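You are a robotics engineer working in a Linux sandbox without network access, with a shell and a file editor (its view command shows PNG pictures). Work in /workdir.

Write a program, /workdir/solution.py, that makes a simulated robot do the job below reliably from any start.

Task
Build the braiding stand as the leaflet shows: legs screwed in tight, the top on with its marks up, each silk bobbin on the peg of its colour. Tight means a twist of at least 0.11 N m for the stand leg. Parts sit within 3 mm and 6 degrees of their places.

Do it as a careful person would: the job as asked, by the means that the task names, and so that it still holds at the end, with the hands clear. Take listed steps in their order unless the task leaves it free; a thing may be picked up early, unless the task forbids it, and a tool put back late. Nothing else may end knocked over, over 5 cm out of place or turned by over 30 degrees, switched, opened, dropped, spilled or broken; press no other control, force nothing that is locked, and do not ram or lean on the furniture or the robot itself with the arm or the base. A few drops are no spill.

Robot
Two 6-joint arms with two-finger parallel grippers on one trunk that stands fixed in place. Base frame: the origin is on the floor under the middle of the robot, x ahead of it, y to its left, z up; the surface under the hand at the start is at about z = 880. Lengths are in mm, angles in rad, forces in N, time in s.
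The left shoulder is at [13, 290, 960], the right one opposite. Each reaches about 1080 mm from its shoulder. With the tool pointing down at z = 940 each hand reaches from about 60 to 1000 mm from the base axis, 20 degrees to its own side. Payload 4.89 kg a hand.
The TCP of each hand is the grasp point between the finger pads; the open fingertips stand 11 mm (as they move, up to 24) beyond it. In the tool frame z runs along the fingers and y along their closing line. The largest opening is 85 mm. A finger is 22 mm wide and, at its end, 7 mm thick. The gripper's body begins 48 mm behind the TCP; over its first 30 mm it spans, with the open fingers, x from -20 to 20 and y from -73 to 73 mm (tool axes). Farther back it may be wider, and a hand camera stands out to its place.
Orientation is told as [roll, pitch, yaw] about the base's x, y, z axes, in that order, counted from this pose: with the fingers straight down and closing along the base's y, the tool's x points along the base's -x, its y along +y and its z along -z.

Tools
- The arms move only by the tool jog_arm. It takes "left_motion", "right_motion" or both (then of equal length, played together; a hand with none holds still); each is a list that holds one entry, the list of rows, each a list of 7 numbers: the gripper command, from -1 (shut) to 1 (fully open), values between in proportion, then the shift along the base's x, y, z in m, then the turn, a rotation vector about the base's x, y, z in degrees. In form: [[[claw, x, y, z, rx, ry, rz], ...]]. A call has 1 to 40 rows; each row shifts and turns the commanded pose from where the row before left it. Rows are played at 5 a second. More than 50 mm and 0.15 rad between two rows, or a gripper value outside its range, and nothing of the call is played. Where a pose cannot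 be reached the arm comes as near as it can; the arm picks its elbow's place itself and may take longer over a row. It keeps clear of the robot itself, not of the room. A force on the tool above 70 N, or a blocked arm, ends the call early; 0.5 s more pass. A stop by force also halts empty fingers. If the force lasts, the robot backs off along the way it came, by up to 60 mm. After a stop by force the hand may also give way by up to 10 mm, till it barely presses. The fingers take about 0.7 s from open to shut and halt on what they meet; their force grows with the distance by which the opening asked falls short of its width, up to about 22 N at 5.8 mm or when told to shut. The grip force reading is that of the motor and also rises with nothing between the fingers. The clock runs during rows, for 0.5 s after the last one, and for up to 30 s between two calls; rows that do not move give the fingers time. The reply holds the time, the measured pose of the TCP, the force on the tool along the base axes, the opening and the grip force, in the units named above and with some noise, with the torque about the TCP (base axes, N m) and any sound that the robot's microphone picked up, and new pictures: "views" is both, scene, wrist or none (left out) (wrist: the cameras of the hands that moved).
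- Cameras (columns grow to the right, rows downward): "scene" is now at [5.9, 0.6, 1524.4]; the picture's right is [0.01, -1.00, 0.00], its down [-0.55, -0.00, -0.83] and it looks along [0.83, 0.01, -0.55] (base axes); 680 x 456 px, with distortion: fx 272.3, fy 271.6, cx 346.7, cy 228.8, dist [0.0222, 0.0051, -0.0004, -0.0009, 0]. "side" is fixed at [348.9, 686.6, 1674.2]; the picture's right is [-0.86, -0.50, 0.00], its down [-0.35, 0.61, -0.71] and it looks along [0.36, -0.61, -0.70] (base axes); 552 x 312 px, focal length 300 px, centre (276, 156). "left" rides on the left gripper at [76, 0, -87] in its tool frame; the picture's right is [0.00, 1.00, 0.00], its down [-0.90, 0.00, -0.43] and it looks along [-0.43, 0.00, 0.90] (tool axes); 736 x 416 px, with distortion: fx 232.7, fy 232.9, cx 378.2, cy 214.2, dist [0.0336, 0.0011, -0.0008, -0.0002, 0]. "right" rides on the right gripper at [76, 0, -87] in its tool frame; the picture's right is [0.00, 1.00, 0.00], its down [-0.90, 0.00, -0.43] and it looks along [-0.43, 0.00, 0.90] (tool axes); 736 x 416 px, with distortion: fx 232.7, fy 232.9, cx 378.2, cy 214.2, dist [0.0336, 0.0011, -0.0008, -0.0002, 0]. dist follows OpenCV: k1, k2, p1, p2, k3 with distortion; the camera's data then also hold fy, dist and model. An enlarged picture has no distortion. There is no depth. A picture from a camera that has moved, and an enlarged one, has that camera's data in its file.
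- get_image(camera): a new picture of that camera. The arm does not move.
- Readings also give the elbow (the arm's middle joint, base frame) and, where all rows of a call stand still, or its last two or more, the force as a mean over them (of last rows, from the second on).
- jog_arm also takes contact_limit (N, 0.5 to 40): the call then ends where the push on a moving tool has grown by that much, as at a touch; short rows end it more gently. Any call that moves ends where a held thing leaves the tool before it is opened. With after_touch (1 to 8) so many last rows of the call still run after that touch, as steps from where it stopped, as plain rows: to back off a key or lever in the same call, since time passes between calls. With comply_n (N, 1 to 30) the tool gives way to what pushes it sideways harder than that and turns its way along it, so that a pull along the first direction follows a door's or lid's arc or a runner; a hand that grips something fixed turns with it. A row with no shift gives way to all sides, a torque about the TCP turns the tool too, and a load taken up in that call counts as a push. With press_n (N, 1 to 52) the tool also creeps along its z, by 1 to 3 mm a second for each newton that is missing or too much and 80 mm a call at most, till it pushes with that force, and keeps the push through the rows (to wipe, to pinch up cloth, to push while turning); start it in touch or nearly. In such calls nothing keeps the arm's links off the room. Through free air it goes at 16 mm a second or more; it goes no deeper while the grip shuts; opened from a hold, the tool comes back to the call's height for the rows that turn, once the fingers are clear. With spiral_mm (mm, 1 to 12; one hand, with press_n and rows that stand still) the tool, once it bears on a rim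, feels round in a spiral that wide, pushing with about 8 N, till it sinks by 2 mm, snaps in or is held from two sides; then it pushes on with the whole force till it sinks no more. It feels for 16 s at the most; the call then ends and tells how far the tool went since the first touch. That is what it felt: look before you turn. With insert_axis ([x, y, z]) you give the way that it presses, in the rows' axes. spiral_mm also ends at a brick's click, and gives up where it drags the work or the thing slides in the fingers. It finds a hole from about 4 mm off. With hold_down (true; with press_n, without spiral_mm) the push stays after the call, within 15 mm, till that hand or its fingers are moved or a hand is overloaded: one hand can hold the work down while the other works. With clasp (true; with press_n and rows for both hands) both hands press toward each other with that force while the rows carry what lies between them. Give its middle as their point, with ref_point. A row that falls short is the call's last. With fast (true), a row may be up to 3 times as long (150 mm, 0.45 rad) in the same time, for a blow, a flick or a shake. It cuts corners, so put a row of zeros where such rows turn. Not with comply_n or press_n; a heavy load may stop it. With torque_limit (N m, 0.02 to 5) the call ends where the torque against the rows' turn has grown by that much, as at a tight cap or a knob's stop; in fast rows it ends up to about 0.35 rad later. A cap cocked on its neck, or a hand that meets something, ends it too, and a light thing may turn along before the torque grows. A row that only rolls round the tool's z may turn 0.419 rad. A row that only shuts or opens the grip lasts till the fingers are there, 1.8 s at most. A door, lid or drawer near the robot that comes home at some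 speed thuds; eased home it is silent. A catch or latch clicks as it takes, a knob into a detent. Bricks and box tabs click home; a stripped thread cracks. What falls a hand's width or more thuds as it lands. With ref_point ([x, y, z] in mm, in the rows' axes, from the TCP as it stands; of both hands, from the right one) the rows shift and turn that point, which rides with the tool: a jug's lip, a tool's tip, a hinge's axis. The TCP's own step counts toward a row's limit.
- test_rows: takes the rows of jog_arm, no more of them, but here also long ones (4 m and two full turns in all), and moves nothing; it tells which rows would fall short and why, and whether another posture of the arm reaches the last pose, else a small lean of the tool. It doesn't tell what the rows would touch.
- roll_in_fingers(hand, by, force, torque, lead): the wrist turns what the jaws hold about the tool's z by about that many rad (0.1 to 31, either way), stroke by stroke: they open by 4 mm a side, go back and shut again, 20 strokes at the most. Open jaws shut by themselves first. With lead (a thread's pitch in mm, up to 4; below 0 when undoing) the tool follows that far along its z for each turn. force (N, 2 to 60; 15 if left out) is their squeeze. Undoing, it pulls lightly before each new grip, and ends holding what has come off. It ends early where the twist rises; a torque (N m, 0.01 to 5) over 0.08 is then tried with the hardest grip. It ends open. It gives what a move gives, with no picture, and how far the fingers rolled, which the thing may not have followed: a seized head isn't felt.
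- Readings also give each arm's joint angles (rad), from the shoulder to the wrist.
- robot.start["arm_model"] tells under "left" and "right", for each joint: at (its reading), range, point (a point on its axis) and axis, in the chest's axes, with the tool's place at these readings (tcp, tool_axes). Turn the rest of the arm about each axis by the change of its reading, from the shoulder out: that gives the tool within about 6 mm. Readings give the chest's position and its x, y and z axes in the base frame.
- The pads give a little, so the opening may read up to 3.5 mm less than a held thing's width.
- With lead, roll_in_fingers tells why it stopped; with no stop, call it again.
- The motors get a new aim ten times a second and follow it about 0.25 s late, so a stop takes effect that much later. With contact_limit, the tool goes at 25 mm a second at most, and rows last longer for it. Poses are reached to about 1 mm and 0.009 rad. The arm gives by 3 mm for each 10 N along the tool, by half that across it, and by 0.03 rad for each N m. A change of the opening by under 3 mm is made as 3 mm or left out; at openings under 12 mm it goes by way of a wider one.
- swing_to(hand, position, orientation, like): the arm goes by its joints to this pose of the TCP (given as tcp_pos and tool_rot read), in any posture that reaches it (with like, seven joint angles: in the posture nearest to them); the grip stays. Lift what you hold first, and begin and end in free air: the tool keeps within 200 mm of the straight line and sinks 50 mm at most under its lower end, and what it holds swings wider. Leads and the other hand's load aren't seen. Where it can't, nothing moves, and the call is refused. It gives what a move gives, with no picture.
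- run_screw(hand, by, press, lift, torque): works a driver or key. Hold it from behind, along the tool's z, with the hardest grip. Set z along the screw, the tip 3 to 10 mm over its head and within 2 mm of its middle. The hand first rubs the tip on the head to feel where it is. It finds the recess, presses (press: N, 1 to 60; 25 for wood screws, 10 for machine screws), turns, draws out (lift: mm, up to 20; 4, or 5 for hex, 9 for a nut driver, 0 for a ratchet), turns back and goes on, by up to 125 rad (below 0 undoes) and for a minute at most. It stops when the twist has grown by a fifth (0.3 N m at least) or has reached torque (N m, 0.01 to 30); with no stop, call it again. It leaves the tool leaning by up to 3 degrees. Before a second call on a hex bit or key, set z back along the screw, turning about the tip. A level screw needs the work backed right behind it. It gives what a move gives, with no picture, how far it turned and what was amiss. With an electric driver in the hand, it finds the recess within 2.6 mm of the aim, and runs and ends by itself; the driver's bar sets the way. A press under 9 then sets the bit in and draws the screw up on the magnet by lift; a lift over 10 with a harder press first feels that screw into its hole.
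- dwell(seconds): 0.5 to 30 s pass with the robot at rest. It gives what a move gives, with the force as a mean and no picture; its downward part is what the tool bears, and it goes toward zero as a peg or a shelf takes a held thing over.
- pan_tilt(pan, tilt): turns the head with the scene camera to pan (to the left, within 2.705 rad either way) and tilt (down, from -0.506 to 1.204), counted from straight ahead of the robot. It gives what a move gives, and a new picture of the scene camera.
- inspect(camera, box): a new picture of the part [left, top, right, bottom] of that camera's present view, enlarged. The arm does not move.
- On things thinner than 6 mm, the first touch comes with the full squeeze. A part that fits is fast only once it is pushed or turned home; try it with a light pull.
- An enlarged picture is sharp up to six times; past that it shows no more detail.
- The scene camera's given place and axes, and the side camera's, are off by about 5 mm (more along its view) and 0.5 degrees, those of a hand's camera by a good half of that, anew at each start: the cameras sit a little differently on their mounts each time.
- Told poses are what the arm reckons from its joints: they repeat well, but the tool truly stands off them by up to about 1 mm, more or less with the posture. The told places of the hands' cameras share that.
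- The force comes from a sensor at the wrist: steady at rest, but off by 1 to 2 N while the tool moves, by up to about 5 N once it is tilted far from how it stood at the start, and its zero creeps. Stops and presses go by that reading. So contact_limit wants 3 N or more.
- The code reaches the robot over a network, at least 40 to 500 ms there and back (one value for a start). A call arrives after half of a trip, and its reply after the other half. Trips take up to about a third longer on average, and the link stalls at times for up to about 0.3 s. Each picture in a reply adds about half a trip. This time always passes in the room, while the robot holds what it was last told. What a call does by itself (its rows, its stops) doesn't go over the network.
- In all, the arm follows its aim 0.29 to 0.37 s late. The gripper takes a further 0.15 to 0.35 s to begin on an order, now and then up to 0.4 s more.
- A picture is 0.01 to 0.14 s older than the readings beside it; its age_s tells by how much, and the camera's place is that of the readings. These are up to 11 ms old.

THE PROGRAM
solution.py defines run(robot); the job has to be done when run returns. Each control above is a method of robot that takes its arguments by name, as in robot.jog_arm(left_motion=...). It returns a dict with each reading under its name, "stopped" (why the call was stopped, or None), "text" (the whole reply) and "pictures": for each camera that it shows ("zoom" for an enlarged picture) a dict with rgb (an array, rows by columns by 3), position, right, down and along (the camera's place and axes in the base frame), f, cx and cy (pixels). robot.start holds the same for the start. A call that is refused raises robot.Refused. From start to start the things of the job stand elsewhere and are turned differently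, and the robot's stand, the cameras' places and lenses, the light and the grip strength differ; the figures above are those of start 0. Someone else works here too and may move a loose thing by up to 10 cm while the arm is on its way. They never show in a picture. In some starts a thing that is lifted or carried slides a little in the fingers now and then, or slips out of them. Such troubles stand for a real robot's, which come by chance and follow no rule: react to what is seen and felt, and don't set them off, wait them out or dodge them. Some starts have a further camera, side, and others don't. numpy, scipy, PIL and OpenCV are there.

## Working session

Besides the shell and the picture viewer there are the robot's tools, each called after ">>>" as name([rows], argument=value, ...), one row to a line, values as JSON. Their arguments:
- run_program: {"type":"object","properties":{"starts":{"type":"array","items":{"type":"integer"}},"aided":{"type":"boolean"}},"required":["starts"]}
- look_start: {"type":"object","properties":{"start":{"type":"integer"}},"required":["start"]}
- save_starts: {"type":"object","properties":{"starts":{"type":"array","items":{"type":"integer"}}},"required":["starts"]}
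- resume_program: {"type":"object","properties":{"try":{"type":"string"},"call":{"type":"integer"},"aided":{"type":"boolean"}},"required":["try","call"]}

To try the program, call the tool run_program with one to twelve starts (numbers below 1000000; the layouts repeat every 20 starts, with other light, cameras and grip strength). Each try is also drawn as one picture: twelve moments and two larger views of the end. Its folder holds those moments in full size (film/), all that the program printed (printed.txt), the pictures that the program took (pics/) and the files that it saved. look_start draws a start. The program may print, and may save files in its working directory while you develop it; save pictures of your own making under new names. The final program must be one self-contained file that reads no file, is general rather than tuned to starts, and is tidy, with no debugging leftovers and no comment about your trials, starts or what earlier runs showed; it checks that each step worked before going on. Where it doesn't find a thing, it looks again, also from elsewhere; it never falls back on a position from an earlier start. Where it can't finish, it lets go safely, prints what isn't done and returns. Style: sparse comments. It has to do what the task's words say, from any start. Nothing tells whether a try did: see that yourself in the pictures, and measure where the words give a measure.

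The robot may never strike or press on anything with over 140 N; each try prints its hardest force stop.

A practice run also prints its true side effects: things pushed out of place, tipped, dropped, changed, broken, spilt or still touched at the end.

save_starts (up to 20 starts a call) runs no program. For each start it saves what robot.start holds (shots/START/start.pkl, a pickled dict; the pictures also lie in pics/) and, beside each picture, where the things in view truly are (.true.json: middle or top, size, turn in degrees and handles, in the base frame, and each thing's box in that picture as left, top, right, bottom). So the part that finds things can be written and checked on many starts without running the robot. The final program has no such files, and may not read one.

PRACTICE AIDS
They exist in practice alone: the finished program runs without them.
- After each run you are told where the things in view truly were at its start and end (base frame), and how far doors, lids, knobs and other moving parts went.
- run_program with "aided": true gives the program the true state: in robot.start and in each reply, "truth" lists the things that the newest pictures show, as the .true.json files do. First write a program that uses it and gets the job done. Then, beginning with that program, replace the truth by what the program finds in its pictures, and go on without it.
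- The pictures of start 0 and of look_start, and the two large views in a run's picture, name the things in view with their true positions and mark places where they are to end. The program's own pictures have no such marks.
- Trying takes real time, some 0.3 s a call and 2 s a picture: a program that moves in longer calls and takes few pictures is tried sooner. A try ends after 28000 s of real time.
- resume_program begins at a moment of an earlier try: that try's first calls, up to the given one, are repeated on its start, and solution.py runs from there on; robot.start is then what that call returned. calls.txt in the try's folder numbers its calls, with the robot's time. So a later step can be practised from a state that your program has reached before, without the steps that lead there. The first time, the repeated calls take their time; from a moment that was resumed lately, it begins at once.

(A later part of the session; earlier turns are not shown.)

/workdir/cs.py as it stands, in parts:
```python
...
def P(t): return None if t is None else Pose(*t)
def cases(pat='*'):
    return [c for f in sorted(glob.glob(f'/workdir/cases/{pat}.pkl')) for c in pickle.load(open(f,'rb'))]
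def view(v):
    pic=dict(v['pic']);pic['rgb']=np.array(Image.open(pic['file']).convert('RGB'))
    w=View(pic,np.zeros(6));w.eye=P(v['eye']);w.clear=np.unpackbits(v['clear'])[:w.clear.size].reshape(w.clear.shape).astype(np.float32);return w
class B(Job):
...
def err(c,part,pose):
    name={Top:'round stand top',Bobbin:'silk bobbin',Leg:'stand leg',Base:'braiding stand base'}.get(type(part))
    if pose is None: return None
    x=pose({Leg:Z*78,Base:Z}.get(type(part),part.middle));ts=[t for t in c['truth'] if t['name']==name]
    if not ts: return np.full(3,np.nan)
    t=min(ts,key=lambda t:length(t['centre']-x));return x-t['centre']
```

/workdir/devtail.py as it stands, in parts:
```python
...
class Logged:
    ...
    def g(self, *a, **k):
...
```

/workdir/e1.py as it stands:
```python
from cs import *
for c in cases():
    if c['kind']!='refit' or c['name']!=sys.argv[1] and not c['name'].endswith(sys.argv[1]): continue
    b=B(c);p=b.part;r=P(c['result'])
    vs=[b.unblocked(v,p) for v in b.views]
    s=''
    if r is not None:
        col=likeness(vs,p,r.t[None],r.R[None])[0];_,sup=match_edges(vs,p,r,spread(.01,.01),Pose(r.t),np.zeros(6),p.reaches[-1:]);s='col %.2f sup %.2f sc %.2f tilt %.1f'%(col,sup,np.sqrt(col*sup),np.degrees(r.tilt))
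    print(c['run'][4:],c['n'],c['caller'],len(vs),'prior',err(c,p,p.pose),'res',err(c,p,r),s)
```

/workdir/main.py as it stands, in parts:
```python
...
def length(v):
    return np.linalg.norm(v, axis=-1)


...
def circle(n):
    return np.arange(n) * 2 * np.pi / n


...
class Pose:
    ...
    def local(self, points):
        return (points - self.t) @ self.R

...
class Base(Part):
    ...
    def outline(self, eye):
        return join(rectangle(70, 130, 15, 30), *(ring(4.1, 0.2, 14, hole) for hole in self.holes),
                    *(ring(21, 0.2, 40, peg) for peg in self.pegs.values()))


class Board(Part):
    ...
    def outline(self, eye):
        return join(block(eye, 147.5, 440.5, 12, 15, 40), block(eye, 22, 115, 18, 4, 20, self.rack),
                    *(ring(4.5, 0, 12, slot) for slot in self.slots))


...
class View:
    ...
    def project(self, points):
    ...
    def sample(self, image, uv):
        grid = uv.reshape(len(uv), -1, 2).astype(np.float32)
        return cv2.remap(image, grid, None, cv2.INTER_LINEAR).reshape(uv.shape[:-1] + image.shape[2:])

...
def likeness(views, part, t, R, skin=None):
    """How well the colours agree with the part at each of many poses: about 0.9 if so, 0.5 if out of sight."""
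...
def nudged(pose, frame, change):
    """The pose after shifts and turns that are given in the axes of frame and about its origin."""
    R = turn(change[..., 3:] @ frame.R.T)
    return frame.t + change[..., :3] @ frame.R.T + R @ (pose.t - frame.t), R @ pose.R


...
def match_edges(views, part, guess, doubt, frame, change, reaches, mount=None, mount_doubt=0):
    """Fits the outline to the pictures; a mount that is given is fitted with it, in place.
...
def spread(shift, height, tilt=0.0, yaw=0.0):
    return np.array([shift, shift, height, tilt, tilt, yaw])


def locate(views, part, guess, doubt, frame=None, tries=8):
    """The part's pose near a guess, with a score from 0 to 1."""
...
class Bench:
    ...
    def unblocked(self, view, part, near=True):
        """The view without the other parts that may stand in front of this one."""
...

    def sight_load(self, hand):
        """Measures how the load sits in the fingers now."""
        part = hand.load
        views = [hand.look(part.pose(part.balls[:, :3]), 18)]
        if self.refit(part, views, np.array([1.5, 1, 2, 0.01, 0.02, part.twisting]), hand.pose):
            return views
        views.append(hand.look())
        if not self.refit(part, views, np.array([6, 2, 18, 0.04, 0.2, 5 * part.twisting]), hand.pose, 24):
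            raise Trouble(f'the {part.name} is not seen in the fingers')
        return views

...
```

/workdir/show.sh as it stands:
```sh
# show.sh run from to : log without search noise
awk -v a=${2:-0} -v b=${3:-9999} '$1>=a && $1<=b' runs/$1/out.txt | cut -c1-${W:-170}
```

```bash
cd /workdir; cat t6.py | head -40; cat > e2.py <<'EOF'
from cs import *
import cv2
def draw(img,view,part,pose,col=(255,0,0)):
    pts,_=part.outline(pose.local(view.eye.t))
    for u in view.project(pose(pts)): cv2.circle(img,tuple(int(x) for x in u.round()),1,col,-1)
if __name__=='__main__':
    out=[]
    C=cases()
    for key in sys.argv[2:]:
        run,n=key.split(':');c=next(c for c in C if c['run'].endswith(run) and c['n']==int(n) and c['name']==sys.argv[1])
        b=B(c);v=b.unblocked(b.views[0],b.part);img=np.array(Image.open(c['views'][0]['pic']['file']).convert('RGB'));img=(img*(0.6+0.4*v.clear[...,None])).astype(np.uint8)
        draw(img,v,b.part,b.part.pose,(255,0,0))
        if c['result']: draw(img,v,b.part,P(c['result']),(0,255,0))
        out.append(img)
    while len(out)%2: out.append(0*out[0])
    Image.fromarray(np.concatenate([np.concatenate(out[i:i+2],1) for i in range(0,len(out),2)])).save('v/e2.png')
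EOF
python3 e2.py leg start2:22 start2:63 start12:27 start5:91 start2:70 start2:145
```

```text
from data import *
from main import *
import time
def draw(v,part,pose,im=None):
    im=np.clip(v.image,0,255).astype(np.uint8) if im is None else im
    P,T=part.outline(pose.local(v.eye.t))
    for u in v.project(pose(P)): cv2.circle(im,tuple(np.round(u*16).astype(int).tolist()),12,(255,255,255),-1,cv2.LINE_AA,4)
    return im
LIE=turn(Y*np.pi/2)
if __name__=='__main__':
  for run in RUNS:
    sh=shots(run);B=base_of(sh);t0=time.time()
    full=View(sh[0].pic,np.zeros(6));tiles=[View(s.pic,np.zeros(6)) for s in sh[1:4]]
    def best(part,views,rests,step,sp,count=2):
        c=[locate(v,part,p,sp) for v in views for p in detect(v,part,rests,step,count)]
        c.sort(key=lambda x:-x[1]);p=c[0][0]
        o=[x[1] for x in c if length(x[0].t-p.t)>25]
        return p,c[0][1],max(o+[0])
    p,q,q2=best(Base(),[full],[(turn(Z*a),916) for a in circle(24)],14,spread(10,2,0,.15))
    print(run,'base',p.t-B,'%.1f q %.2f %.2f t %.1f'%(np.degrees(p.yaw),q,q2,time.time()-t0),end='')
    p,q=max((locate(v,Base(),p,spread(5,2,0,.05)) for v in tiles),key=lambda x:x[1]);d=p.t-B;print(' ->',d,'%.2f'%q);t0=time.time()
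    bp,q=locate(full,Board(),p@Pose([50,30,-24]),spread(60,2,0,.08));print('   board',bp.t-B-d-[68,0,-24],'%.1f q %.2f'%(np.degrees(bp.yaw),q),end='')
    lp,q=locate(full,Leaflet(),bp@Pose([170,-100,-12]),np.array([20,60,1,0,0,.05]));print(' leaflet',lp.t-B-d-[232,-143,-36],'%.1f q %.2f t %.1f'%(np.degrees(lp.yaw),q,time.time()-t0));t0=time.time()
    t=sh[0].tr('round stand top')[0]
    p,q,q2=best(Top(),tiles,[(np.eye(3),901+d[2])],10,spread(6,2,0,.5));print('   top',p.t-d-t['centre']-Z*9,'%.1f q %.2f %.2f t %.1f'%(wrap(np.degrees(p.yaw)-t['yaw'],90),q,q2,time.time()-t0));t0=time.time()
    print('   bob',end=' ')
    for c in SILKS:
        p,q,q2=best(Bobbin(c),tiles,[(np.eye(3),912+d[2])]+[(turn(Z*a)@LIE,905+d[2]) for a in circle(12)[:6]],8,spread(5,5,.1,.2))
        t=min(sh[0].tr('silk bobbin'),key=lambda t:length(t['centre']-p.t))
        print(np.round(p.t-d-t['centre']).astype(int),'%d/%d %.2f %.2f'%(np.degrees(p.tilt),t['tilt'],q,q2),end=' | ')
    print('t %.1f'%(time.time()-t0));print('   legs',end=' ')
    for s in Board.slots:
        p,q=max((locate(v,Leg(),bp@Pose(s),spread(6,2)) for v in tiles),key=lambda x:x[1]);print(np.round(p.t-d-B-[68,0,-24]-s).astype(int),'%.2f'%q,end=' | ')
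    print()
```

View /workdir/v/e2.png

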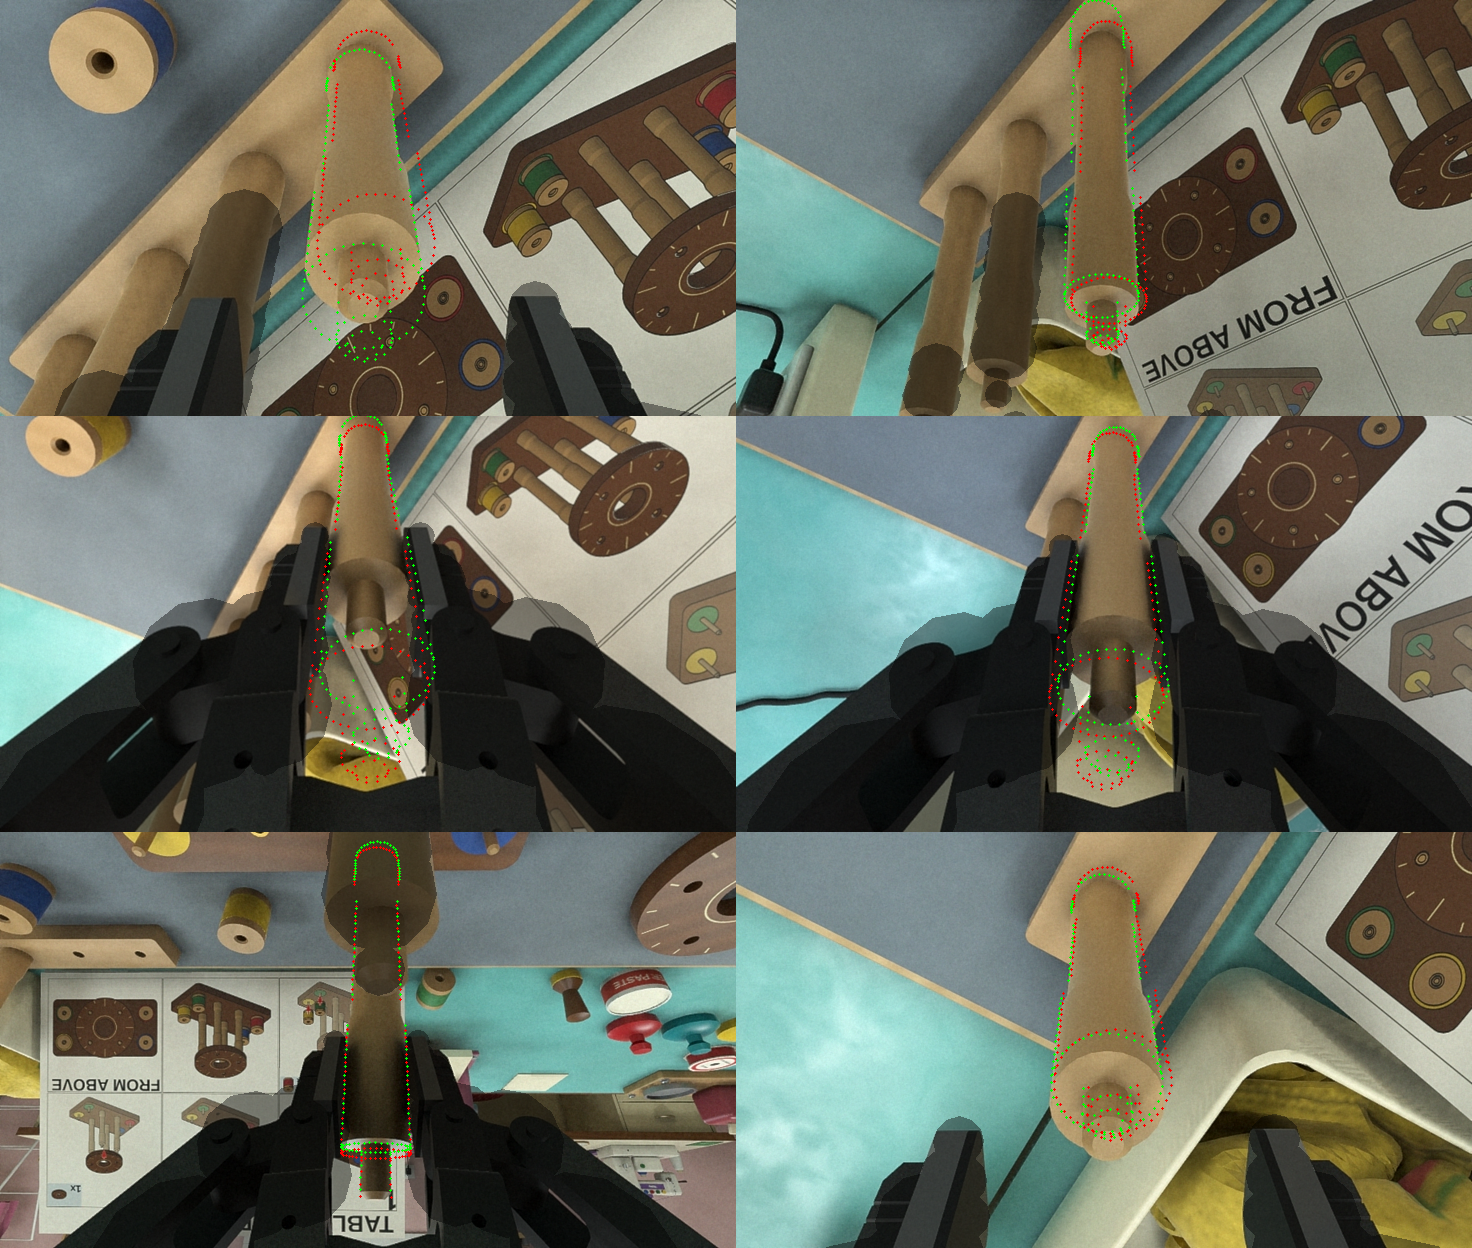

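```bash
cd /workdir; cat > e3.py <<'EOF'
from cs import *
import time
def contours(view, blur):
    key=('c',blur)
    if key not in view.maps:
        gx,gy=(cv2.Sobel(view.image,cv2.CV_32F,*d,scale=0.25) for d in ((1,0),(0,1)))
        xx,xy,yy=(cv2.blur((a*b).sum(2),(3,3)) for a,b in ((gx,gx),(gx,gy),(gy,gy)))
        t=np.dstack([xx-yy,2*xy])/(xx+yy+60)[...,None]
        view.maps[key]=cv2.GaussianBlur(t,(0,0),blur)*np.sqrt(blur)
    return view.maps[key]
def outline_fit(views,part,guess,t,R,mm):
    total=0
    for view in views:
        points,tangents=part.outline(guess.local(view.eye.t))
        along=view.project(guess(points+0.1*tangents))-view.project(guess(points))
        a=2*np.arctan2(along[:,1],along[:,0])
        blur=float(np.clip(round(mm*view.focal[0]/length(guess(part.middle)-view.eye.t)),1,12))
        uv=view.project(t[:,None]+points@R.transpose(0,2,1))
        total=total-((view.sample(contours(view,blur),uv)*np.c_[np.cos(a),np.sin(a)]).sum(2)*view.sample(view.clear,uv)).mean(1)
    return total/len(views)
def search(views,part,guess,doubt,frame,w=0.5,seed=0):
    rng=np.random.default_rng(seed)
    trials=rng.normal(size=(300,6));trials[0]=0
    for step in 0.6*0.62**np.arange(8):
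        t,R=nudged(guess,frame,trials*doubt)
        fitness=likeness(views,part,t,R)-0.002*(trials**2).sum(1)+w*outline_fit(views,part,guess,t,R,MM)
        best=trials[np.argsort(-fitness)[:10]]
        trials=np.r_[best,np.repeat(best,10,0)+step*rng.normal(size=(100,6))]
    return best[0]*doubt
MM=1.2
old_mc=M.match_colours
def good(pat='*',name='leg'):
    out=[]
    for c in cases(pat):
        if c['kind']=='refit' and c['name'].endswith(name) and c['result']:
            b=B(c);p=b.part;r=P(c['result']);b.vs=[b.unblocked(v,p) for v in b.views]
            sup=match_edges(b.vs,p,r,spread(.01,.01),Pose(r.t),np.zeros(6),p.reaches[-1:])[1]
            if sup>0.66 and length(err(c,p,r))<2.2: b.true=r;b.c=c;out.append(b)
    return out
def trial(G,perturb,doubt,label,frame=False,tries=8,reps=2):
    rng=np.random.default_rng(1);ok=[];t0=time.time()
    for b in G:
        for _ in range(reps):
            f=b.hand if frame else Pose(b.true(b.part.middle))
            guess=Pose(*nudged(b.true,f,perturb(rng)))
            pose,sc=M.locate(b.vs,b.part,guess,doubt,f if frame else None,tries)
            e=max(length(pose(x)-b.true(x)) for x in (0*Z,Z*150)) if isinstance(b.part,Leg) else length(pose(b.part.middle)-b.true(b.part.middle))
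            ok.append((e,sc))
    ok=np.array(ok);g=ok[:,0]<2.2
    print(label,'ok %d/%d'%(g.sum(),len(g)),'min good %.2f'%ok[g,1].min(initial=1),'max bad %.2f'%ok[~g,1].max(initial=0),'%.2fs'%((time.time()-t0)/len(g)),flush=True)
if __name__=='__main__':
    G=good();rack=[b for b in G if b.c['caller']=='sight'];held=[b for b in G if b.c['caller']=='sight_load'][::2]
    for w,mm in ((0,1),(0.5,1.2),(1,1.2),(2,1.2),(1,0.6),(1,2)):
        MM=mm;M.match_colours=(lambda *a:search(*a,w=w)) if w else old_mc
        print('w',w,'mm',mm)
        trial(rack,lambda r:r.normal(size=6)*[4,4,.8,0,0,0],spread(5,2.5,.02),' rack wide')
        trial(rack,lambda r:r.normal(size=6)*[4,4,.8,0,0,0],spread(6,.8,.005),' rack flat')
        trial(held,lambda r:r.normal(size=6)*[1,.5,0,.01,.02,0]-r.uniform(0,30)*np.eye(6)[2],np.array([1.5,1,15,.01,.02,0]),' slid',True)
EOF
python3 e3.py
```

```text
w 0 mm 1
 rack wide ok 22/32 min good 0.64 max bad 0.55 0.13s
 rack flat ok 24/32 min good 0.68 max bad 0.47 0.12s
 slid ok 25/28 min good 0.71 max bad 0.75 0.13s
w 0.5 mm 1.2
 rack wide ok 32/32 min good 0.68 max bad 0.00 0.16s
 rack flat ok 32/32 min good 0.68 max bad 0.00 0.14s
 slid ok 28/28 min good 0.69 max bad 0.00 0.18s
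w 1 mm 1.2
 rack wide ok 32/32 min good 0.68 max bad 0.00 0.15s
 rack flat ok 32/32 min good 0.68 max bad 0.00 0.15s
 slid ok 28/28 min good 0.69 max bad 0.00 0.15s
w 2 mm 1.2
 rack wide ok 32/32 min good 0.68 max bad 0.00 0.14s
 rack flat ok 32/32 min good 0.68 max bad 0.00 0.13s
 slid ok 26/28 min good 0.69 max bad 0.61 0.12s
w 1 mm 0.6
 rack wide ok 32/32 min good 0.68 max bad 0.00 0.16s
 rack flat ok 32/32 min good 0.68 max bad 0.00 0.15s
 slid ok 28/28 min good 0.71 max bad 0.00 0.17s
w 1 mm 2
 rack wide ok 32/32 min good 0.68 max bad 0.00 0.17s
 rack flat ok 32/32 min good 0.68 max bad 0.00 0.15s
 slid ok 28/28 min good 0.69 max bad 0.00 0.17s
```

```bash
cd /workdir; cat > e4.py <<'EOF'
import e3
from e3 import *
G=good();rack=[b for b in G if b.c['caller']=='sight'];held=[b for b in G if b.c['caller']=='sight_load'][::2]
GB=good(name='bobbin');GT=good(name='top');GS=good(name='base')[::4]
print(len(GB),len(GT),len(GS))
for w,mm in ((0,1),(0.5,1.2),(1,1.2),(1,2)):
    e3.MM=mm;M.match_colours=(lambda *a:search(*a,w=w)) if w else old_mc
    print('w',w,'mm',mm)
    trial(rack,lambda r:r.normal(size=6)*[6,6,3,.05,.05,0],spread(7,7,.15,.15),' rack any',tries=12)
    trial(held,lambda r:r.normal(size=6)*[3,1,0,.02,.1,0]-r.uniform(0,30)*np.eye(6)[2],np.array([6,2,18,.04,.2,0]),' slid any',True,12)
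    trial([b for b in GB if not b.hand],lambda r:r.normal(size=6)*[5,5,2,0,0,0],spread(5,2.5,.01),' bobbin')
    trial([b for b in GB if b.hand],lambda r:r.normal(size=6)*[3,1,6,.02,.15,0],np.array([6,2,18,.04,.2,0]),' bobbin held',True,12)
    trial([b for b in GT],lambda r:r.normal(size=6)*[5,5,2,0,0,.1],spread(5,2.5,.005),' top',reps=4)
    trial(GS,lambda r:r.normal(size=6)*[8,8,1,0,0,.06],spread(12,1,0,.12),' base')
EOF
python3 e4.py; python3 e1.py base | awk '{print $1,$2,$3,$(NF-6),$(NF-4),$(NF-2)}' | column -c 200; python3 e1.py bobbin; python3 e1.py top
```

```text
37 6 12
w 0 mm 1
 rack any ok 4/32 min good 0.57 max bad 0.63 0.18s
 slid any ok 15/28 min good 0.70 max bad 0.75 0.18s
 bobbin ok 53/56 min good 0.81 max bad 0.91 0.23s
 bobbin held ok 17/18 min good 0.86 max bad 0.62 0.16s
 top ok 24/24 min good 0.79 max bad 0.00 0.28s
 base ok 24/24 min good 0.70 max bad 0.00 0.20s
w 0.5 mm 1.2
 rack any ok 12/32 min good 0.68 max bad 0.68 0.22s
 slid any ok 18/28 min good 0.68 max bad 0.76 0.23s
 bobbin ok 53/56 min good 0.81 max bad 0.91 0.26s
 bobbin held ok 15/18 min good 0.86 max bad 0.72 0.18s
 top ok 24/24 min good 0.83 max bad 0.00 0.31s
 base ok 24/24 min good 0.70 max bad 0.00 0.23s
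w 1 mm 1.2
 rack any ok 24/32 min good 0.69 max bad 0.64 0.20s
 slid any ok 18/28 min good 0.71 max bad 0.71 0.21s
 bobbin ok 53/56 min good 0.81 max bad 0.91 0.24s
 bobbin held ok 17/18 min good 0.86 max bad 0.66 0.17s
 top ok 24/24 min good 0.83 max bad 0.00 0.31s
 base ok 24/24 min good 0.70 max bad 0.00 0.25s
w 1 mm 2
 rack any ok 25/32 min good 0.69 max bad 0.66 0.25s
 slid any ok 16/28 min good 0.71 max bad 0.76 0.25s
 bobbin ok 53/56 min good 0.81 max bad 0.91 0.27s
 bobbin held ok 16/18 min good 0.86 max bad 0.65 0.22s
 top ok 24/24 min good 0.83 max bad 0.00 0.34s
 base ok 24/24 min good 0.70 max bad 0.00 0.27s
start0 20 map_out 3 prior [-1.2  0.9  0.4] res [-0.4  1.3  0.7] col 0.94 sup 0.80 sc 0.87 tilt 0.0
start0 20 map_out 3 prior [-0.8  0.8  0.7] res [0.1 0.9 0.9] col 0.96 sup 0.88 sc 0.92 tilt 0.0
start0 20 map_out 3 prior [-1.   1.1  0.2] res [-0.4  1.4  0.9] col 0.96 sup 0.77 sc 0.86 tilt 0.0
start0 20 map_out 3 prior [-0.2  0.9 -0.2] res [ 0.4  1.3 -0.2] col 0.78 sup 0.85 sc 0.81 tilt 0.0
start12 20 map_out 3 prior [-0.5 -0.8 -0.2] res [-0.8 -1.  -0.3] col 0.97 sup 0.88 sc 0.92 tilt 0.0
start12 20 map_out 3 prior [-1.4 -0.2 -0.2] res [-1.8 -0.2  0.6] col 0.97 sup 0.92 sc 0.94 tilt 0.0
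start12 20 map_out 3 prior [-1.6 -0.1 -0.4] res [-1.8 -0.2  0.3] col 0.95 sup 0.88 sc 0.92 tilt 0.0
start12 20 map_out 3 prior [ 0.5 -0.9 -0.4] res [-0.  -1.  -0.6] col 0.94 sup 0.88 sc 0.91 tilt 0.0
start2 20 map_out 3 prior [0.7 0.2 1.3] res [-0.8  0.3  1.3] col 0.97 sup 0.90 sc 0.94 tilt 0.0
start2 20 map_out 3 prior [1.3 0.  1.3] res [-1.3  0.   1.5] col 0.87 sup 0.88 sc 0.87 tilt 0.0
start2 20 map_out 3 prior [0.6 0.4 1.1] res [-0.4 -0.2  1.2] col 0.97 sup 0.86 sc 0.91 tilt 0.0
start2 20 map_out 3 prior [-1.9  0.2  2.1] res [-1.1 -0.4  1.7] col 0.89 sup 0.87 sc 0.88 tilt 89.8
start5 20 map_out 3 prior [-0.1  0.7  1.1] res [-0.7  0.4  1.4] col 0.91 sup 0.88 sc 0.89 tilt 0.0
start5 20 map_out 3 prior [-1.1  0.9  1.4] res [-1.9  0.8  1.8] col 0.96 sup 0.93 sc 0.95 tilt 0.0
start5 20 map_out 3 prior [-1.   0.6  1.9] res [-1.7  0.1  2.2] col 0.95 sup 0.88 sc 0.91 tilt 0.0
start5 20 map_out 3 prior [0.4 0.8 1.2] res [0.  0.3 1.7] col 0.97 sup 0.88 sc 0.93 tilt 0.0
start5 171 sight 1 prior [-1.9  0.8  1.8] res [-0.6  0.9  1.4] col 0.97 sup 0.95 sc 0.96 tilt 0.2
start5 173 pick 1 prior [-0.6  0.9  1.4] res [-0.6  0.8  1.4] col 0.88 sup 0.93 sc 0.91 tilt 0.2
start5 176 sight_load 1 prior [-0.8  0.6  2. ] res [-0.7  0.8  1.7] col 0.87 sup 0.96 sc 0.92 tilt 0.6
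start5 178 sight_load 1 prior [-0.1  1.1  0.9] res [-0.1  1.1  0.9] col 0.80 sup 0.92 sc 0.86 tilt 1.2
start5 184 sight 1 prior [0.  1.5 1.3] res [-0.1  1.5  1.2] col 0.90 sup 0.92 sc 0.91 tilt 1.4
start5 186 sight 1 prior [-0.7  0.4  1.4] res [0.8 1.1 1.4] col 0.97 sup 0.94 sc 0.95 tilt 0.3
start5 188 pick 1 prior [0.8 1.1 1.4] res [0.8 1.4 1.2] col 0.95 sup 0.92 sc 0.94 tilt 0.3
start5 191 sight_load 1 prior [0.9 2.1 1.2] res [1.  0.9 1.2] col 0.96 sup 0.96 sc 0.96 tilt 1.4
start5 193 sight_load 1 prior [-0.6  1.1  1.7] res [-0.6  1.2  1.8] col 0.87 sup 0.89 sc 0.88 tilt 1.3
start5 199 sight 1 prior [-0.1  1.1  1.2] res [-0.   1.3  1.4] col 0.89 sup 0.88 sc 0.88 tilt 1.5
start5 202 sight 1 prior [0.  0.3 1.7] res [0.1 1.1 1.2] col 0.97 sup 0.94 sc 0.96 tilt 0.1
start5 204 pick 1 prior [0.1 1.1 1.2] res [-0.1  0.9  1.1] col 0.90 sup 0.94 sc 0.92 tilt 0.2
start5 207 sight_load 1 prior [-0.9  1.7  1. ] res [-0.3  1.   1. ] col 0.82 sup 0.97 sc 0.89 tilt 0.0
start5 209 sight_load 1 prior [-0.1 -0.1  1.4] res [-0.2 -0.1  1.4] col 0.90 sup 0.95 sc 0.92 tilt 0.0
start5 214 sight_load 1 prior [0.2 0.2 0.7] res [0.2 0.1 0.8] col 0.91 sup 0.95 sc 0.93 tilt 0.4
start5 219 sight_load 1 prior [-0.2  0.3  0.3] res [-0.1  0.4  0.3] col 0.90 sup 0.93 sc 0.91 tilt 0.0
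start5 225 sight 1 prior [0.2 0.4 1.3] res [0.8 0.3 1. ] col 0.97 sup 0.79 sc 0.88 tilt 0.0
start5 228 sight 1 prior [-1.7  0.1  2.2] res [-0.9 -0.4  1.5] col 0.97 sup 0.89 sc 0.93 tilt 0.1
start5 230 pick 1 prior [-0.9 -0.4  1.5] res [-0.5 -0.4  1.4] col 0.83 sup 0.92 sc 0.87 tilt 0.2
start5 256 sight 1 prior [0.9 0.6 0.6] res [-0.4 -0.3  1.4] col 0.96 sup 0.91 sc 0.93 tilt 0.2
start5 258 pick 1 prior [-0.4 -0.3  1.4] res [-0.  -0.3  1.2] col 0.85 sup 0.91 sc 0.88 tilt 0.2
start5 261 sight_load 1 prior [ 0.2 -0.   0.5] res [ 0.  -0.   0.6] col 0.85 sup 0.96 sc 0.90 tilt 0.8
start5 263 sight_load 1 prior [-0.3 -0.9  1.1] res [-0.3 -1.   1.1] col 0.93 sup 0.93 sc 0.93 tilt 1.2
start5 269 sight 1 prior [-0.5 -1.   1.4] res [-0.3 -0.8  1.3] col 0.93 sup 0.87 sc 0.90 tilt 1.3
start0 20 map_out 3 prior [ 2.   2.2 -1.6] res [ 0.5  1.9 -0.8] col 0.95 sup 0.93 sc 0.94 tilt 0.0
start12 20 map_out 3 prior [ 0.8 -0.8  0.9] res [ 2.  -0.2 -1.2] col 0.96 sup 0.96 sc 0.96 tilt 0.0
start2 20 map_out 3 prior [ 1.6  1.4 -1.8] res [ 2.8  1.  -0.8] col 0.96 sup 0.96 sc 0.96 tilt 0.0
start5 20 map_out 3 prior [0.8 1.1 1.3] res [1.9 1.  0.6] col 0.96 sup 0.98 sc 0.97 tilt 0.0
start5 154 sight 1 prior [1.9 1.  0.6] res [0.7 0.3 0.7] col 0.95 sup 0.93 sc 0.94 tilt 0.1
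start5 156 pick 1 prior [0.7 0.3 0.7] res [0.6 0.1 0.7] col 0.86 sup 0.89 sc 0.88 tilt 0.1
start5 159 sight_load 1 prior [ 0.1 -0.3  0.9] res [ 0.5 -0.1  0.3] col 0.92 sup 0.91 sc 0.91 tilt 0.0
start5 163 sight_load 1 prior [0.3 0.5 4.1] res [0.2 0.4 0.5] col 0.81 sup 0.88 sc 0.84 tilt 0.0
start5 168 sight 1 prior [-0.  -1.2  0.3] res [-0.1  0.   0.8] col 0.84 sup 0.89 sc 0.86 tilt 0.3bash: column: command not found
```

```bash
cd /workdir; cat data.py; for f in t15 t16 t17 t18 t19; do echo "== $f"; cat $f.py | cut -c1-220 | head -24; done; ls runs | tr '\n' ' '; ls runs/009_start0 runs/009_start0/pics | tr '\n' ' '
```

```text
import pickle,glob,os,numpy as np
from PIL import Image
from scipy.spatial.transform import Rotation as Rot
np.set_printoptions(precision=2,suppress=True,linewidth=200)
R0=np.diag([-1.,1.,-1.])
RUNS=['007_start2','007_start5','007_start14']+['009_start%d'%s for s in (0,4,9,10,11,12,13,15,16,19)]
class Shot:
    @property
    def pic(s):
        return dict(s.meta,rgb=np.array(Image.open(s.file).convert('RGB')))
    def tr(s,name):
        return [x for x in s.truth if x['name']==name]
def shots(run):
    d='/workdir/runs/'+run
    log=pickle.load(open(d+'/log.pkl','rb'))
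    files=[f for f in sorted(glob.glob(d+'/pics/*.png')) if not os.path.basename(f).startswith('000')]
    out=[];last=None;k=0
    for e in log:
        r=e['reply']
        if 'left_tcp_pos' in r: last=r
        for name,meta in r.get('pictures',{}).items():
            s=Shot();s.file=files[k];k+=1;assert s.file.endswith(name+'.png'),(s.file,name)
            s.meta=meta;s.zoom=name=='zoom';s.cam=e['kw']['camera'] if s.zoom else name;s.n=e['n'];s.truth=r.get('truth') or [];s.run=run
            s.tcp=s.R=None
            if s.cam in('left','right'):
                s.tcp=np.array(last[s.cam+'_tcp_pos']);s.R=Rot.from_euler('xyz',last[s.cam+'_tool_rot']).as_matrix()@R0;s.width=last[s.cam+'_grip_width']
            out.append(s)
    return out
def base_of(sh):
    l=max(sh[0].tr('stand leg'),key=lambda x:x['centre'][1])['centre']
    return np.array([l[0]-168,l[1]+190,916.])
== t15
from t10 import *
run='009_start0';sh=shots(run);B=base_of(sh);R=[s for s in sh if s.cam=='right'];L=[s for s in sh if s.cam=='left']
def rect(s,c,z,hx,hy,res):
    v=view(s);xs=np.arange(hx,-hx,-res);ys=np.arange(hy,-hy,-res)
    P=np.stack(np.broadcast_arrays(xs[:,None],ys[None],z),-1)+B+[*c,0]
    im=np.clip(v.sample(v.image,v.project(P)),0,255).astype(np.uint8)
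    for x in np.arange(-hx,hx,10): im[min(int((hx-x)/res),len(xs)-1),::6]=(255,0,0) if x else (255,255,0)
    for y in np.arange(-hy,hy,10): im[::6,min(int((hy-y)/res),len(ys)-1)]=(255,0,0) if y else (255,255,0)
    return im
a=[rect(R[20],(168,-190),-6,60,60,.25),rect(R[20],(216,-190),-24,60,60,.25),rect(R[24],(168,-370),-6,60,60,.25)]
b=[rect(L[9],(216,440),-24,60,60,.25),rect(R[24],(-80,-440),-24,60,60,.25),rect(R[2],(-80,0),-24,60,60,.25)]
Image.fromarray(np.vstack([np.hstack(a),np.hstack(b)])).save('v/a.png')
== t16
from t10 import *
ims=[]
for run in ('009_start11','009_start16','009_start9','009_start0'):
    sh=shots(run);B=base_of(sh);v=View(sh[0].pic,np.zeros(6))
    im=draw(v,Leaflet(),level(B+[232,-143,-36]));uv=v.project(B+[200,0,0]).astype(int)
    m=np.repeat(v.colour('grey')[...,None],3,2)*255
    ims.append(np.hstack([a[uv[1]-110:uv[1]+90,uv[0]-180:uv[0]+200] for a in (im,m.astype(np.uint8))]))
Image.fromarray(np.vstack(ims)).resize((1368,1440),Image.BICUBIC).save('v/a.png')
== t17
from sim import *
import main
orig=Arm.route
def route(self,start,goal,spheres,obstacles,loaded):
    r=orig(self,start,goal,spheres,obstacles,loaded)
    if r is None:
        a,b=self.state(start),self.state(goal)
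        t,R=unpack(np.array([a,b]));sp,tw,_,links=self.solve(t,R)
        g=gaps(np.concatenate([carried(spheres,t,R),links],1),obstacles)
        print('a',a,'b',b,'spare',sp,'twist',tw,'loaded',loaded);print(g)
        for k in np.flatnonzero(g.min(0)<50): print(k,obstacles[k][0].t,obstacles[k][1],g[:,k])
        sys.exit()
    return r
Arm.route=route
go(int(sys.argv[1]),int(sys.argv[1]))
== t18
from sim import *
for n in (2,16,19):
    T=json.load(open(glob.glob(f'shots/{n}/pics/*scene.true.json')[0]));T=T['things'] if isinstance(T,dict) else T
    print(n)
    for t in T: print('  ',t['name'],t['centre'],t['yaw'],t['tilt'])
== t19
from sim import *
j=go(int(sys.argv[1]),int(sys.argv[1]))
b=[b for b in j.bobbins if not b.done][0];src=squared(b.pose);print(b.name,b.pose.t,b.pose.axis)
ob=j.obstacles(b);h=j.hands[0]
seats = [seat @ end for end in Bobbin.ends for seat in seats_at(Base.pegs[b.colour] + Z * 20)]
for g in b.grasps:
    sp=np.r_[hand_balls(g.opening),hand_balls(g.width)]
    t,R=src(g.t),src.R@g.R
    c=h.arm.strain(t,R,sp,ob,j.clutter(),b.rise)
    print(g.opening,np.isfinite(c).sum())
    for k in np.flatnonzero(np.isfinite(c)):
        pc,tw=j.place_costs(h,b,g.t[[k]],g.R[[k]],sp,[j.base.pose@s for s in seats])
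        print('  ',R[k][:,2],c[k],pc.min())
    t,R=src(g.t),src.R@g.R
    G=gaps(carried(sp,t,R),ob)
    for k in np.argsort(-G.min(1)*(R[:,2,2]<-.5)-100*(R[:,2,2]<-.5))[:3]: print('    ',R[k][:,2],G[k].argmin(),G[k].min(),[gaps(carried(sp,t[[k]]+Z*z,R[[k]]),ob).min().round(1) for z in (10,20,30,40,50)])
002_start0 003_start0 004_start0 005_start0 006_start0 007_start14 007_start2 007_start5 008_start0 008_start10 008_start11 008_start12 008_start13 008_start15 008_start16 008_start19 008_start4 008_start9 009_start0 009_start10 009_start11 009_start12 009_start13 009_start15 009_start16 009_start19 009_start4 009_start9 010_start0 010_start12 010_start2 010_start5 runs/009_start0: calls.txt film film.png log.pkl out.txt pics printed.txt solution.py  runs/009_start0/pics: 000_left.json 000_left.png 000_right.json 000_right.png 000_scene.json 000_scene.png 000_side.json 000_side.png 004_scene.json 004_scene.png 005_zoom.json 005_zoom.png 006_zoom.json 006_zoom.png 007_zoom.json 007_zoom.png 008_left.json 008_left.png 009_zoom.json 009_zoom.png 011_left.json 011_left.png 012_zoom.json 012_zoom.png 013_left.json 013_left.png 015_zoom.json 015_zoom.png 016_left.json 016_left.png 017_zoom.json 017_zoom.png 018_left.json 018_left.png 020_zoom.json 020_zoom.png 021_left.json 021_left.png 024_left.json 024_left.png 025_left.json 025_left.png 026_zoom.json 026_zoom.png 027_left.json 027_left.png 028_zoom.json 028_zoom.png 036_right.json 036_right.png 037_zoom.json 037_zoom.png 039_right.json 039_right.png 040_zoom.json 040_zoom.png 041_right.json 041_right.png 043_zoom.json 043_zoom.png 045_right.json 045_right.png 046_zoom.json 046_zoom.png 047_right.json 047_right.png 049_zoom.json 049_zoom.png 051_right.json 051_right.png 052_zoom.json 052_zoom.png 053_right.json 053_right.png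 055_zoom.json 055_zoom.png 056_right.json 056_right.png 057_zoom.json 057_zoom.png 058_right.json 058_right.png 061_right.json 061_right.png 062_zoom.json 062_zoom.png 064_right.json 064_right.png 066_zoom.json 066_zoom.png 067_right.json 067_right.png 069_right.json 069_right.png 071_zoom.json 071_zoom.png 074_right.json 074_right.png 076_zoom.json 076_zoom.png 078_zoom.json 078_zoom.png 079_zoom.json 079_zoom.png 
```

```bash
cd /workdir; for r in 0 2 12 5; do echo start $r; grep 'torque grew' runs/010_start$r/out.txt | cut -c1-125 | head -12; done; W=130 sh show.sh 010_start0 108 128; grep -n -i 'leg' runs/010_start0/printed.txt | head
```

```text
start 0
  48  115.1     jog r 39 [ 564.7   52.8 1040.8] q1.76 F [-1.5  0.3  0.3] Tz -0.16 w 23.0 stopped in row 28 (right hand): the 
  80  191.8     jog r 39 [ 638.6   53.8 1041. ] q1.95 F [ 0.7 -0.8  0.5] Tz -0.19 w 23.0 stopped in row 31 (right hand): the 
 112  267.5     jog r 39 [ 564.3  -20.  1040.8] q1.59 F [-1.   0.   0.1] Tz -0.14 w 24.0 stopped in row 27 (right hand): the 
 116  274.0     jog r 29 [ 565.4  -20.4 1041.1] q-0.02 F [-0.7  0.  -0.3] Tz -0.1 w 23.0 stopped in row 3 (right hand): the t
 120  279.5     jog r 29 [ 565.2  -20.5 1040.8] q-0.04 F [-0.5 -0.2  0.3] Tz -0.14 w 23.0 stopped in row 3 (right hand): the 
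 124  285.0     jog r 29 [ 565.3  -20.5 1040.6] q-0.02 F [-0.4 -0.3  0.1] Tz -0.11 w 23.0 stopped in row 3 (right hand): the 
 128  290.8     jog r 29 [ 565.4  -20.4 1041.3] q-0.03 F [-0.7  0.   0.4] Tz -0.11 w 23.0 stopped in row 3 (right hand): the 
 132  296.7     jog r 29 [ 565.6  -20.3 1041.1] q-0.02 F [-0.3 -0.2  0.1] Tz -0.1 w 23.0 stopped in row 3 (right hand): the t
 136  302.2     jog r 29 [ 565.   -20.6 1040.8] q-0.03 F [-0.4 -0.4  0.3] Tz -0.13 w 23.0 stopped in row 3 (right hand): the 
 140  307.7     jog r 29 [ 565.1  -20.6 1040.7] q-0.04 F [-0.3 -0.3  0. ] Tz -0.13 w 23.0 stopped in row 3 (right hand): the 
 144  313.2     jog r 29 [ 565.1  -20.6 1040.7] q-0.02 F [-0.6 -0.3  0.1] Tz -0.11 w 23.0 stopped in row 3 (right hand): the 
 148  318.7     jog r 29 [ 565.1  -20.6 1040.5] q-0.03 F [-0.6 -0.8  0.4] Tz -0.13 w 23.0 stopped in row 3 (right hand): the 
start 2
  57  121.0     jog r 39 [ 564.8  203.  1041.1] q1.61 F [-0.5  0.   1. ] Tz -0.18 w 23.2 stopped in row 27 (right hand): the 
 102  216.4     jog l 39 [ 639.1  202.7 1041.5] q-1.60 F [1.2 0.8 0.4] Tz -0.2 w 24.1 stopped in row 27 (left hand): the torq
 139  296.2     jog r 40 [ 564.1  129.5 1040.6] q1.41 F [-1.   0.2  0. ] Tz -0.17 w 23.2 stopped in row 28 (right hand): the 
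 171  369.7     jog r 39 [ 638.7  129.  1041.7] q1.70 F [ 0.   0.3 -0.1] Tz -0.17 w 24.1 stopped in row 28 (right hand): the 
start 12
  52  130.7     jog r 39 [ 514.9   51.4 1040.5] q1.71 F [0.2 0.2 0.6] Tz -0.19 w 23.9 stopped in row 28 (right hand): the tor
  84  215.5     jog r 39 [ 589.    52.  1040.8] q1.69 F [0.6 0.  0.7] Tz -0.21 w 23.9 stopped in row 28 (right hand): the tor
 116  301.4     jog r 39 [ 514.7  -21.7 1040.6] q1.37 F [0.5 0.4 0.6] Tz -0.19 w 23.9 stopped in row 25 (right hand): the tor
 148  386.5     jog r 40 [ 589.   -22.  1040.8] q1.36 F [0.3 0.3 0.4] Tz -0.19 w 23.9 stopped in row 28 (right hand): the tor
start 5
  48  114.9     jog r 39 [ 564.8   52.8 1042. ] q1.70 F [-0.5 -0.3 -1. ] Tz -0.19 w 23.2 stopped in row 28 (right hand): the 
  80  189.8     jog r 39 [ 639.2   52.  1041.9] q1.69 F [ 0.6  0.3 -0.3] Tz -0.21 w 23.9 stopped in row 28 (right hand): the 
 115  267.9     jog r 40 [ 564.6  -21.2 1042.6] q1.33 F [-0.4 -0.1 -0.6] Tz -0.16 w 23.9 stopped in row 27 (right hand): the 
 147  344.9     jog r 40 [ 639.3  -21.8 1042.9] q1.39 F [0.7 1.4 0.4] Tz -0.19 w 23.9 stopped in row 28 (right hand): the tor
 108  254.0     jog r 16 [ 564.7  -20.1 1042.5] q2.95 F [-0.5 -1.2  4. ] Tz 0.02 w 24.0  
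 109  255.8     jog r 2 [ 564.7  -20.2 1042.5] q2.95 F [-0.1 -0.4  0.3] Tz -0.01 w 32.6  
 110  259.7     jog r 16 [ 564.8  -20.2 1041.9] q-2.95 F [-0.4 -0.3  0.3] Tz 0.0 w 32.6  
 111  261.3     jog r 2 [ 564.9  -20.3 1041.9] q-2.95 F [-0.1 -1.1  0.4] Tz 0.01 w 24.0  
 112  267.5     jog r 39 [ 564.3  -20.  1040.8] q1.59 F [-1.   0.   0.1] Tz -0.14 w 24.0 stopped in row 27 (right hand): the torqu
 113  269.2     jog r 2 [ 564.3  -19.9 1040.7] q1.58 F [-0.1 -0.2 -0.3] Tz 0.0 w 32.6  
 114  271.0     jog r 5 [ 565.6  -20.9 1041. ] q-0.06 F [-0.1  0.1  0. ] Tz -0.01 w 32.6  
 115  272.7     jog r 2 [ 565.4  -20.4 1041.2] q-0.06 F [-1.5  1.8  0.4] Tz 0.02 w 23.7  
 116  274.0     jog r 29 [ 565.4  -20.4 1041.1] q-0.02 F [-0.7  0.  -0.3] Tz -0.1 w 23.0 stopped in row 3 (right hand): the torque
 117  275.6     jog r 2 [ 565.3  -20.5 1041. ] q-0.02 F [-0.7 -0.7 -0.2] Tz 0.0 w 33.3  
 118  276.7     jog r 2 [ 565.3  -20.5 1041. ] q-0.05 F [-0.5 -0.6  0. ] Tz 0.01 w 33.3  
 119  278.3     jog r 2 [ 565.3  -20.5 1041. ] q-0.06 F [-0.7  0.1  0.4] Tz 0.01 w 23.0  
 120  279.5     jog r 29 [ 565.2  -20.5 1040.8] q-0.04 F [-0.5 -0.2  0.3] Tz -0.14 w 23.0 stopped in row 3 (right hand): the torqu
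 121  281.1     jog r 2 [ 565.3  -20.5 1040.8] q-0.04 F [-0.5 -0.5  0.2] Tz 0.01 w 33.3  
 122  282.2     jog r 2 [ 565.3  -20.5 1040.8] q-0.05 F [-0.4 -0.1  0.1] Tz 0.0 w 33.3  
 123  283.8     jog r 2 [ 565.3  -20.5 1040.9] q-0.05 F [-0.1  0.   0. ] Tz -0.02 w 23.0  
 124  285.0     jog r 29 [ 565.3  -20.5 1040.6] q-0.02 F [-0.4 -0.3  0.1] Tz -0.11 w 23.0 stopped in row 3 (right hand): the torqu
 125  286.6     jog r 2 [ 565.3  -20.5 1040.6] q-0.02 F [-0.4 -0.2 -0.1] Tz 0.0 w 33.3  
 126  287.8     jog r 2 [ 565.3  -20.5 1041.4] q-0.06 F [-0.4 -0.5 -0.1] Tz 0.0 w 33.3  
 127  289.5     jog r 2 [ 565.3  -20.5 1041.5] q-0.06 F [-0.4 -0.3 -0.2] Tz 0.02 w 23.0  
 128  290.8     jog r 29 [ 565.4  -20.4 1041.3] q-0.03 F [-0.7  0.   0.4] Tz -0.11 w 23.0 stopped in row 3 (right hand): the torqu
```

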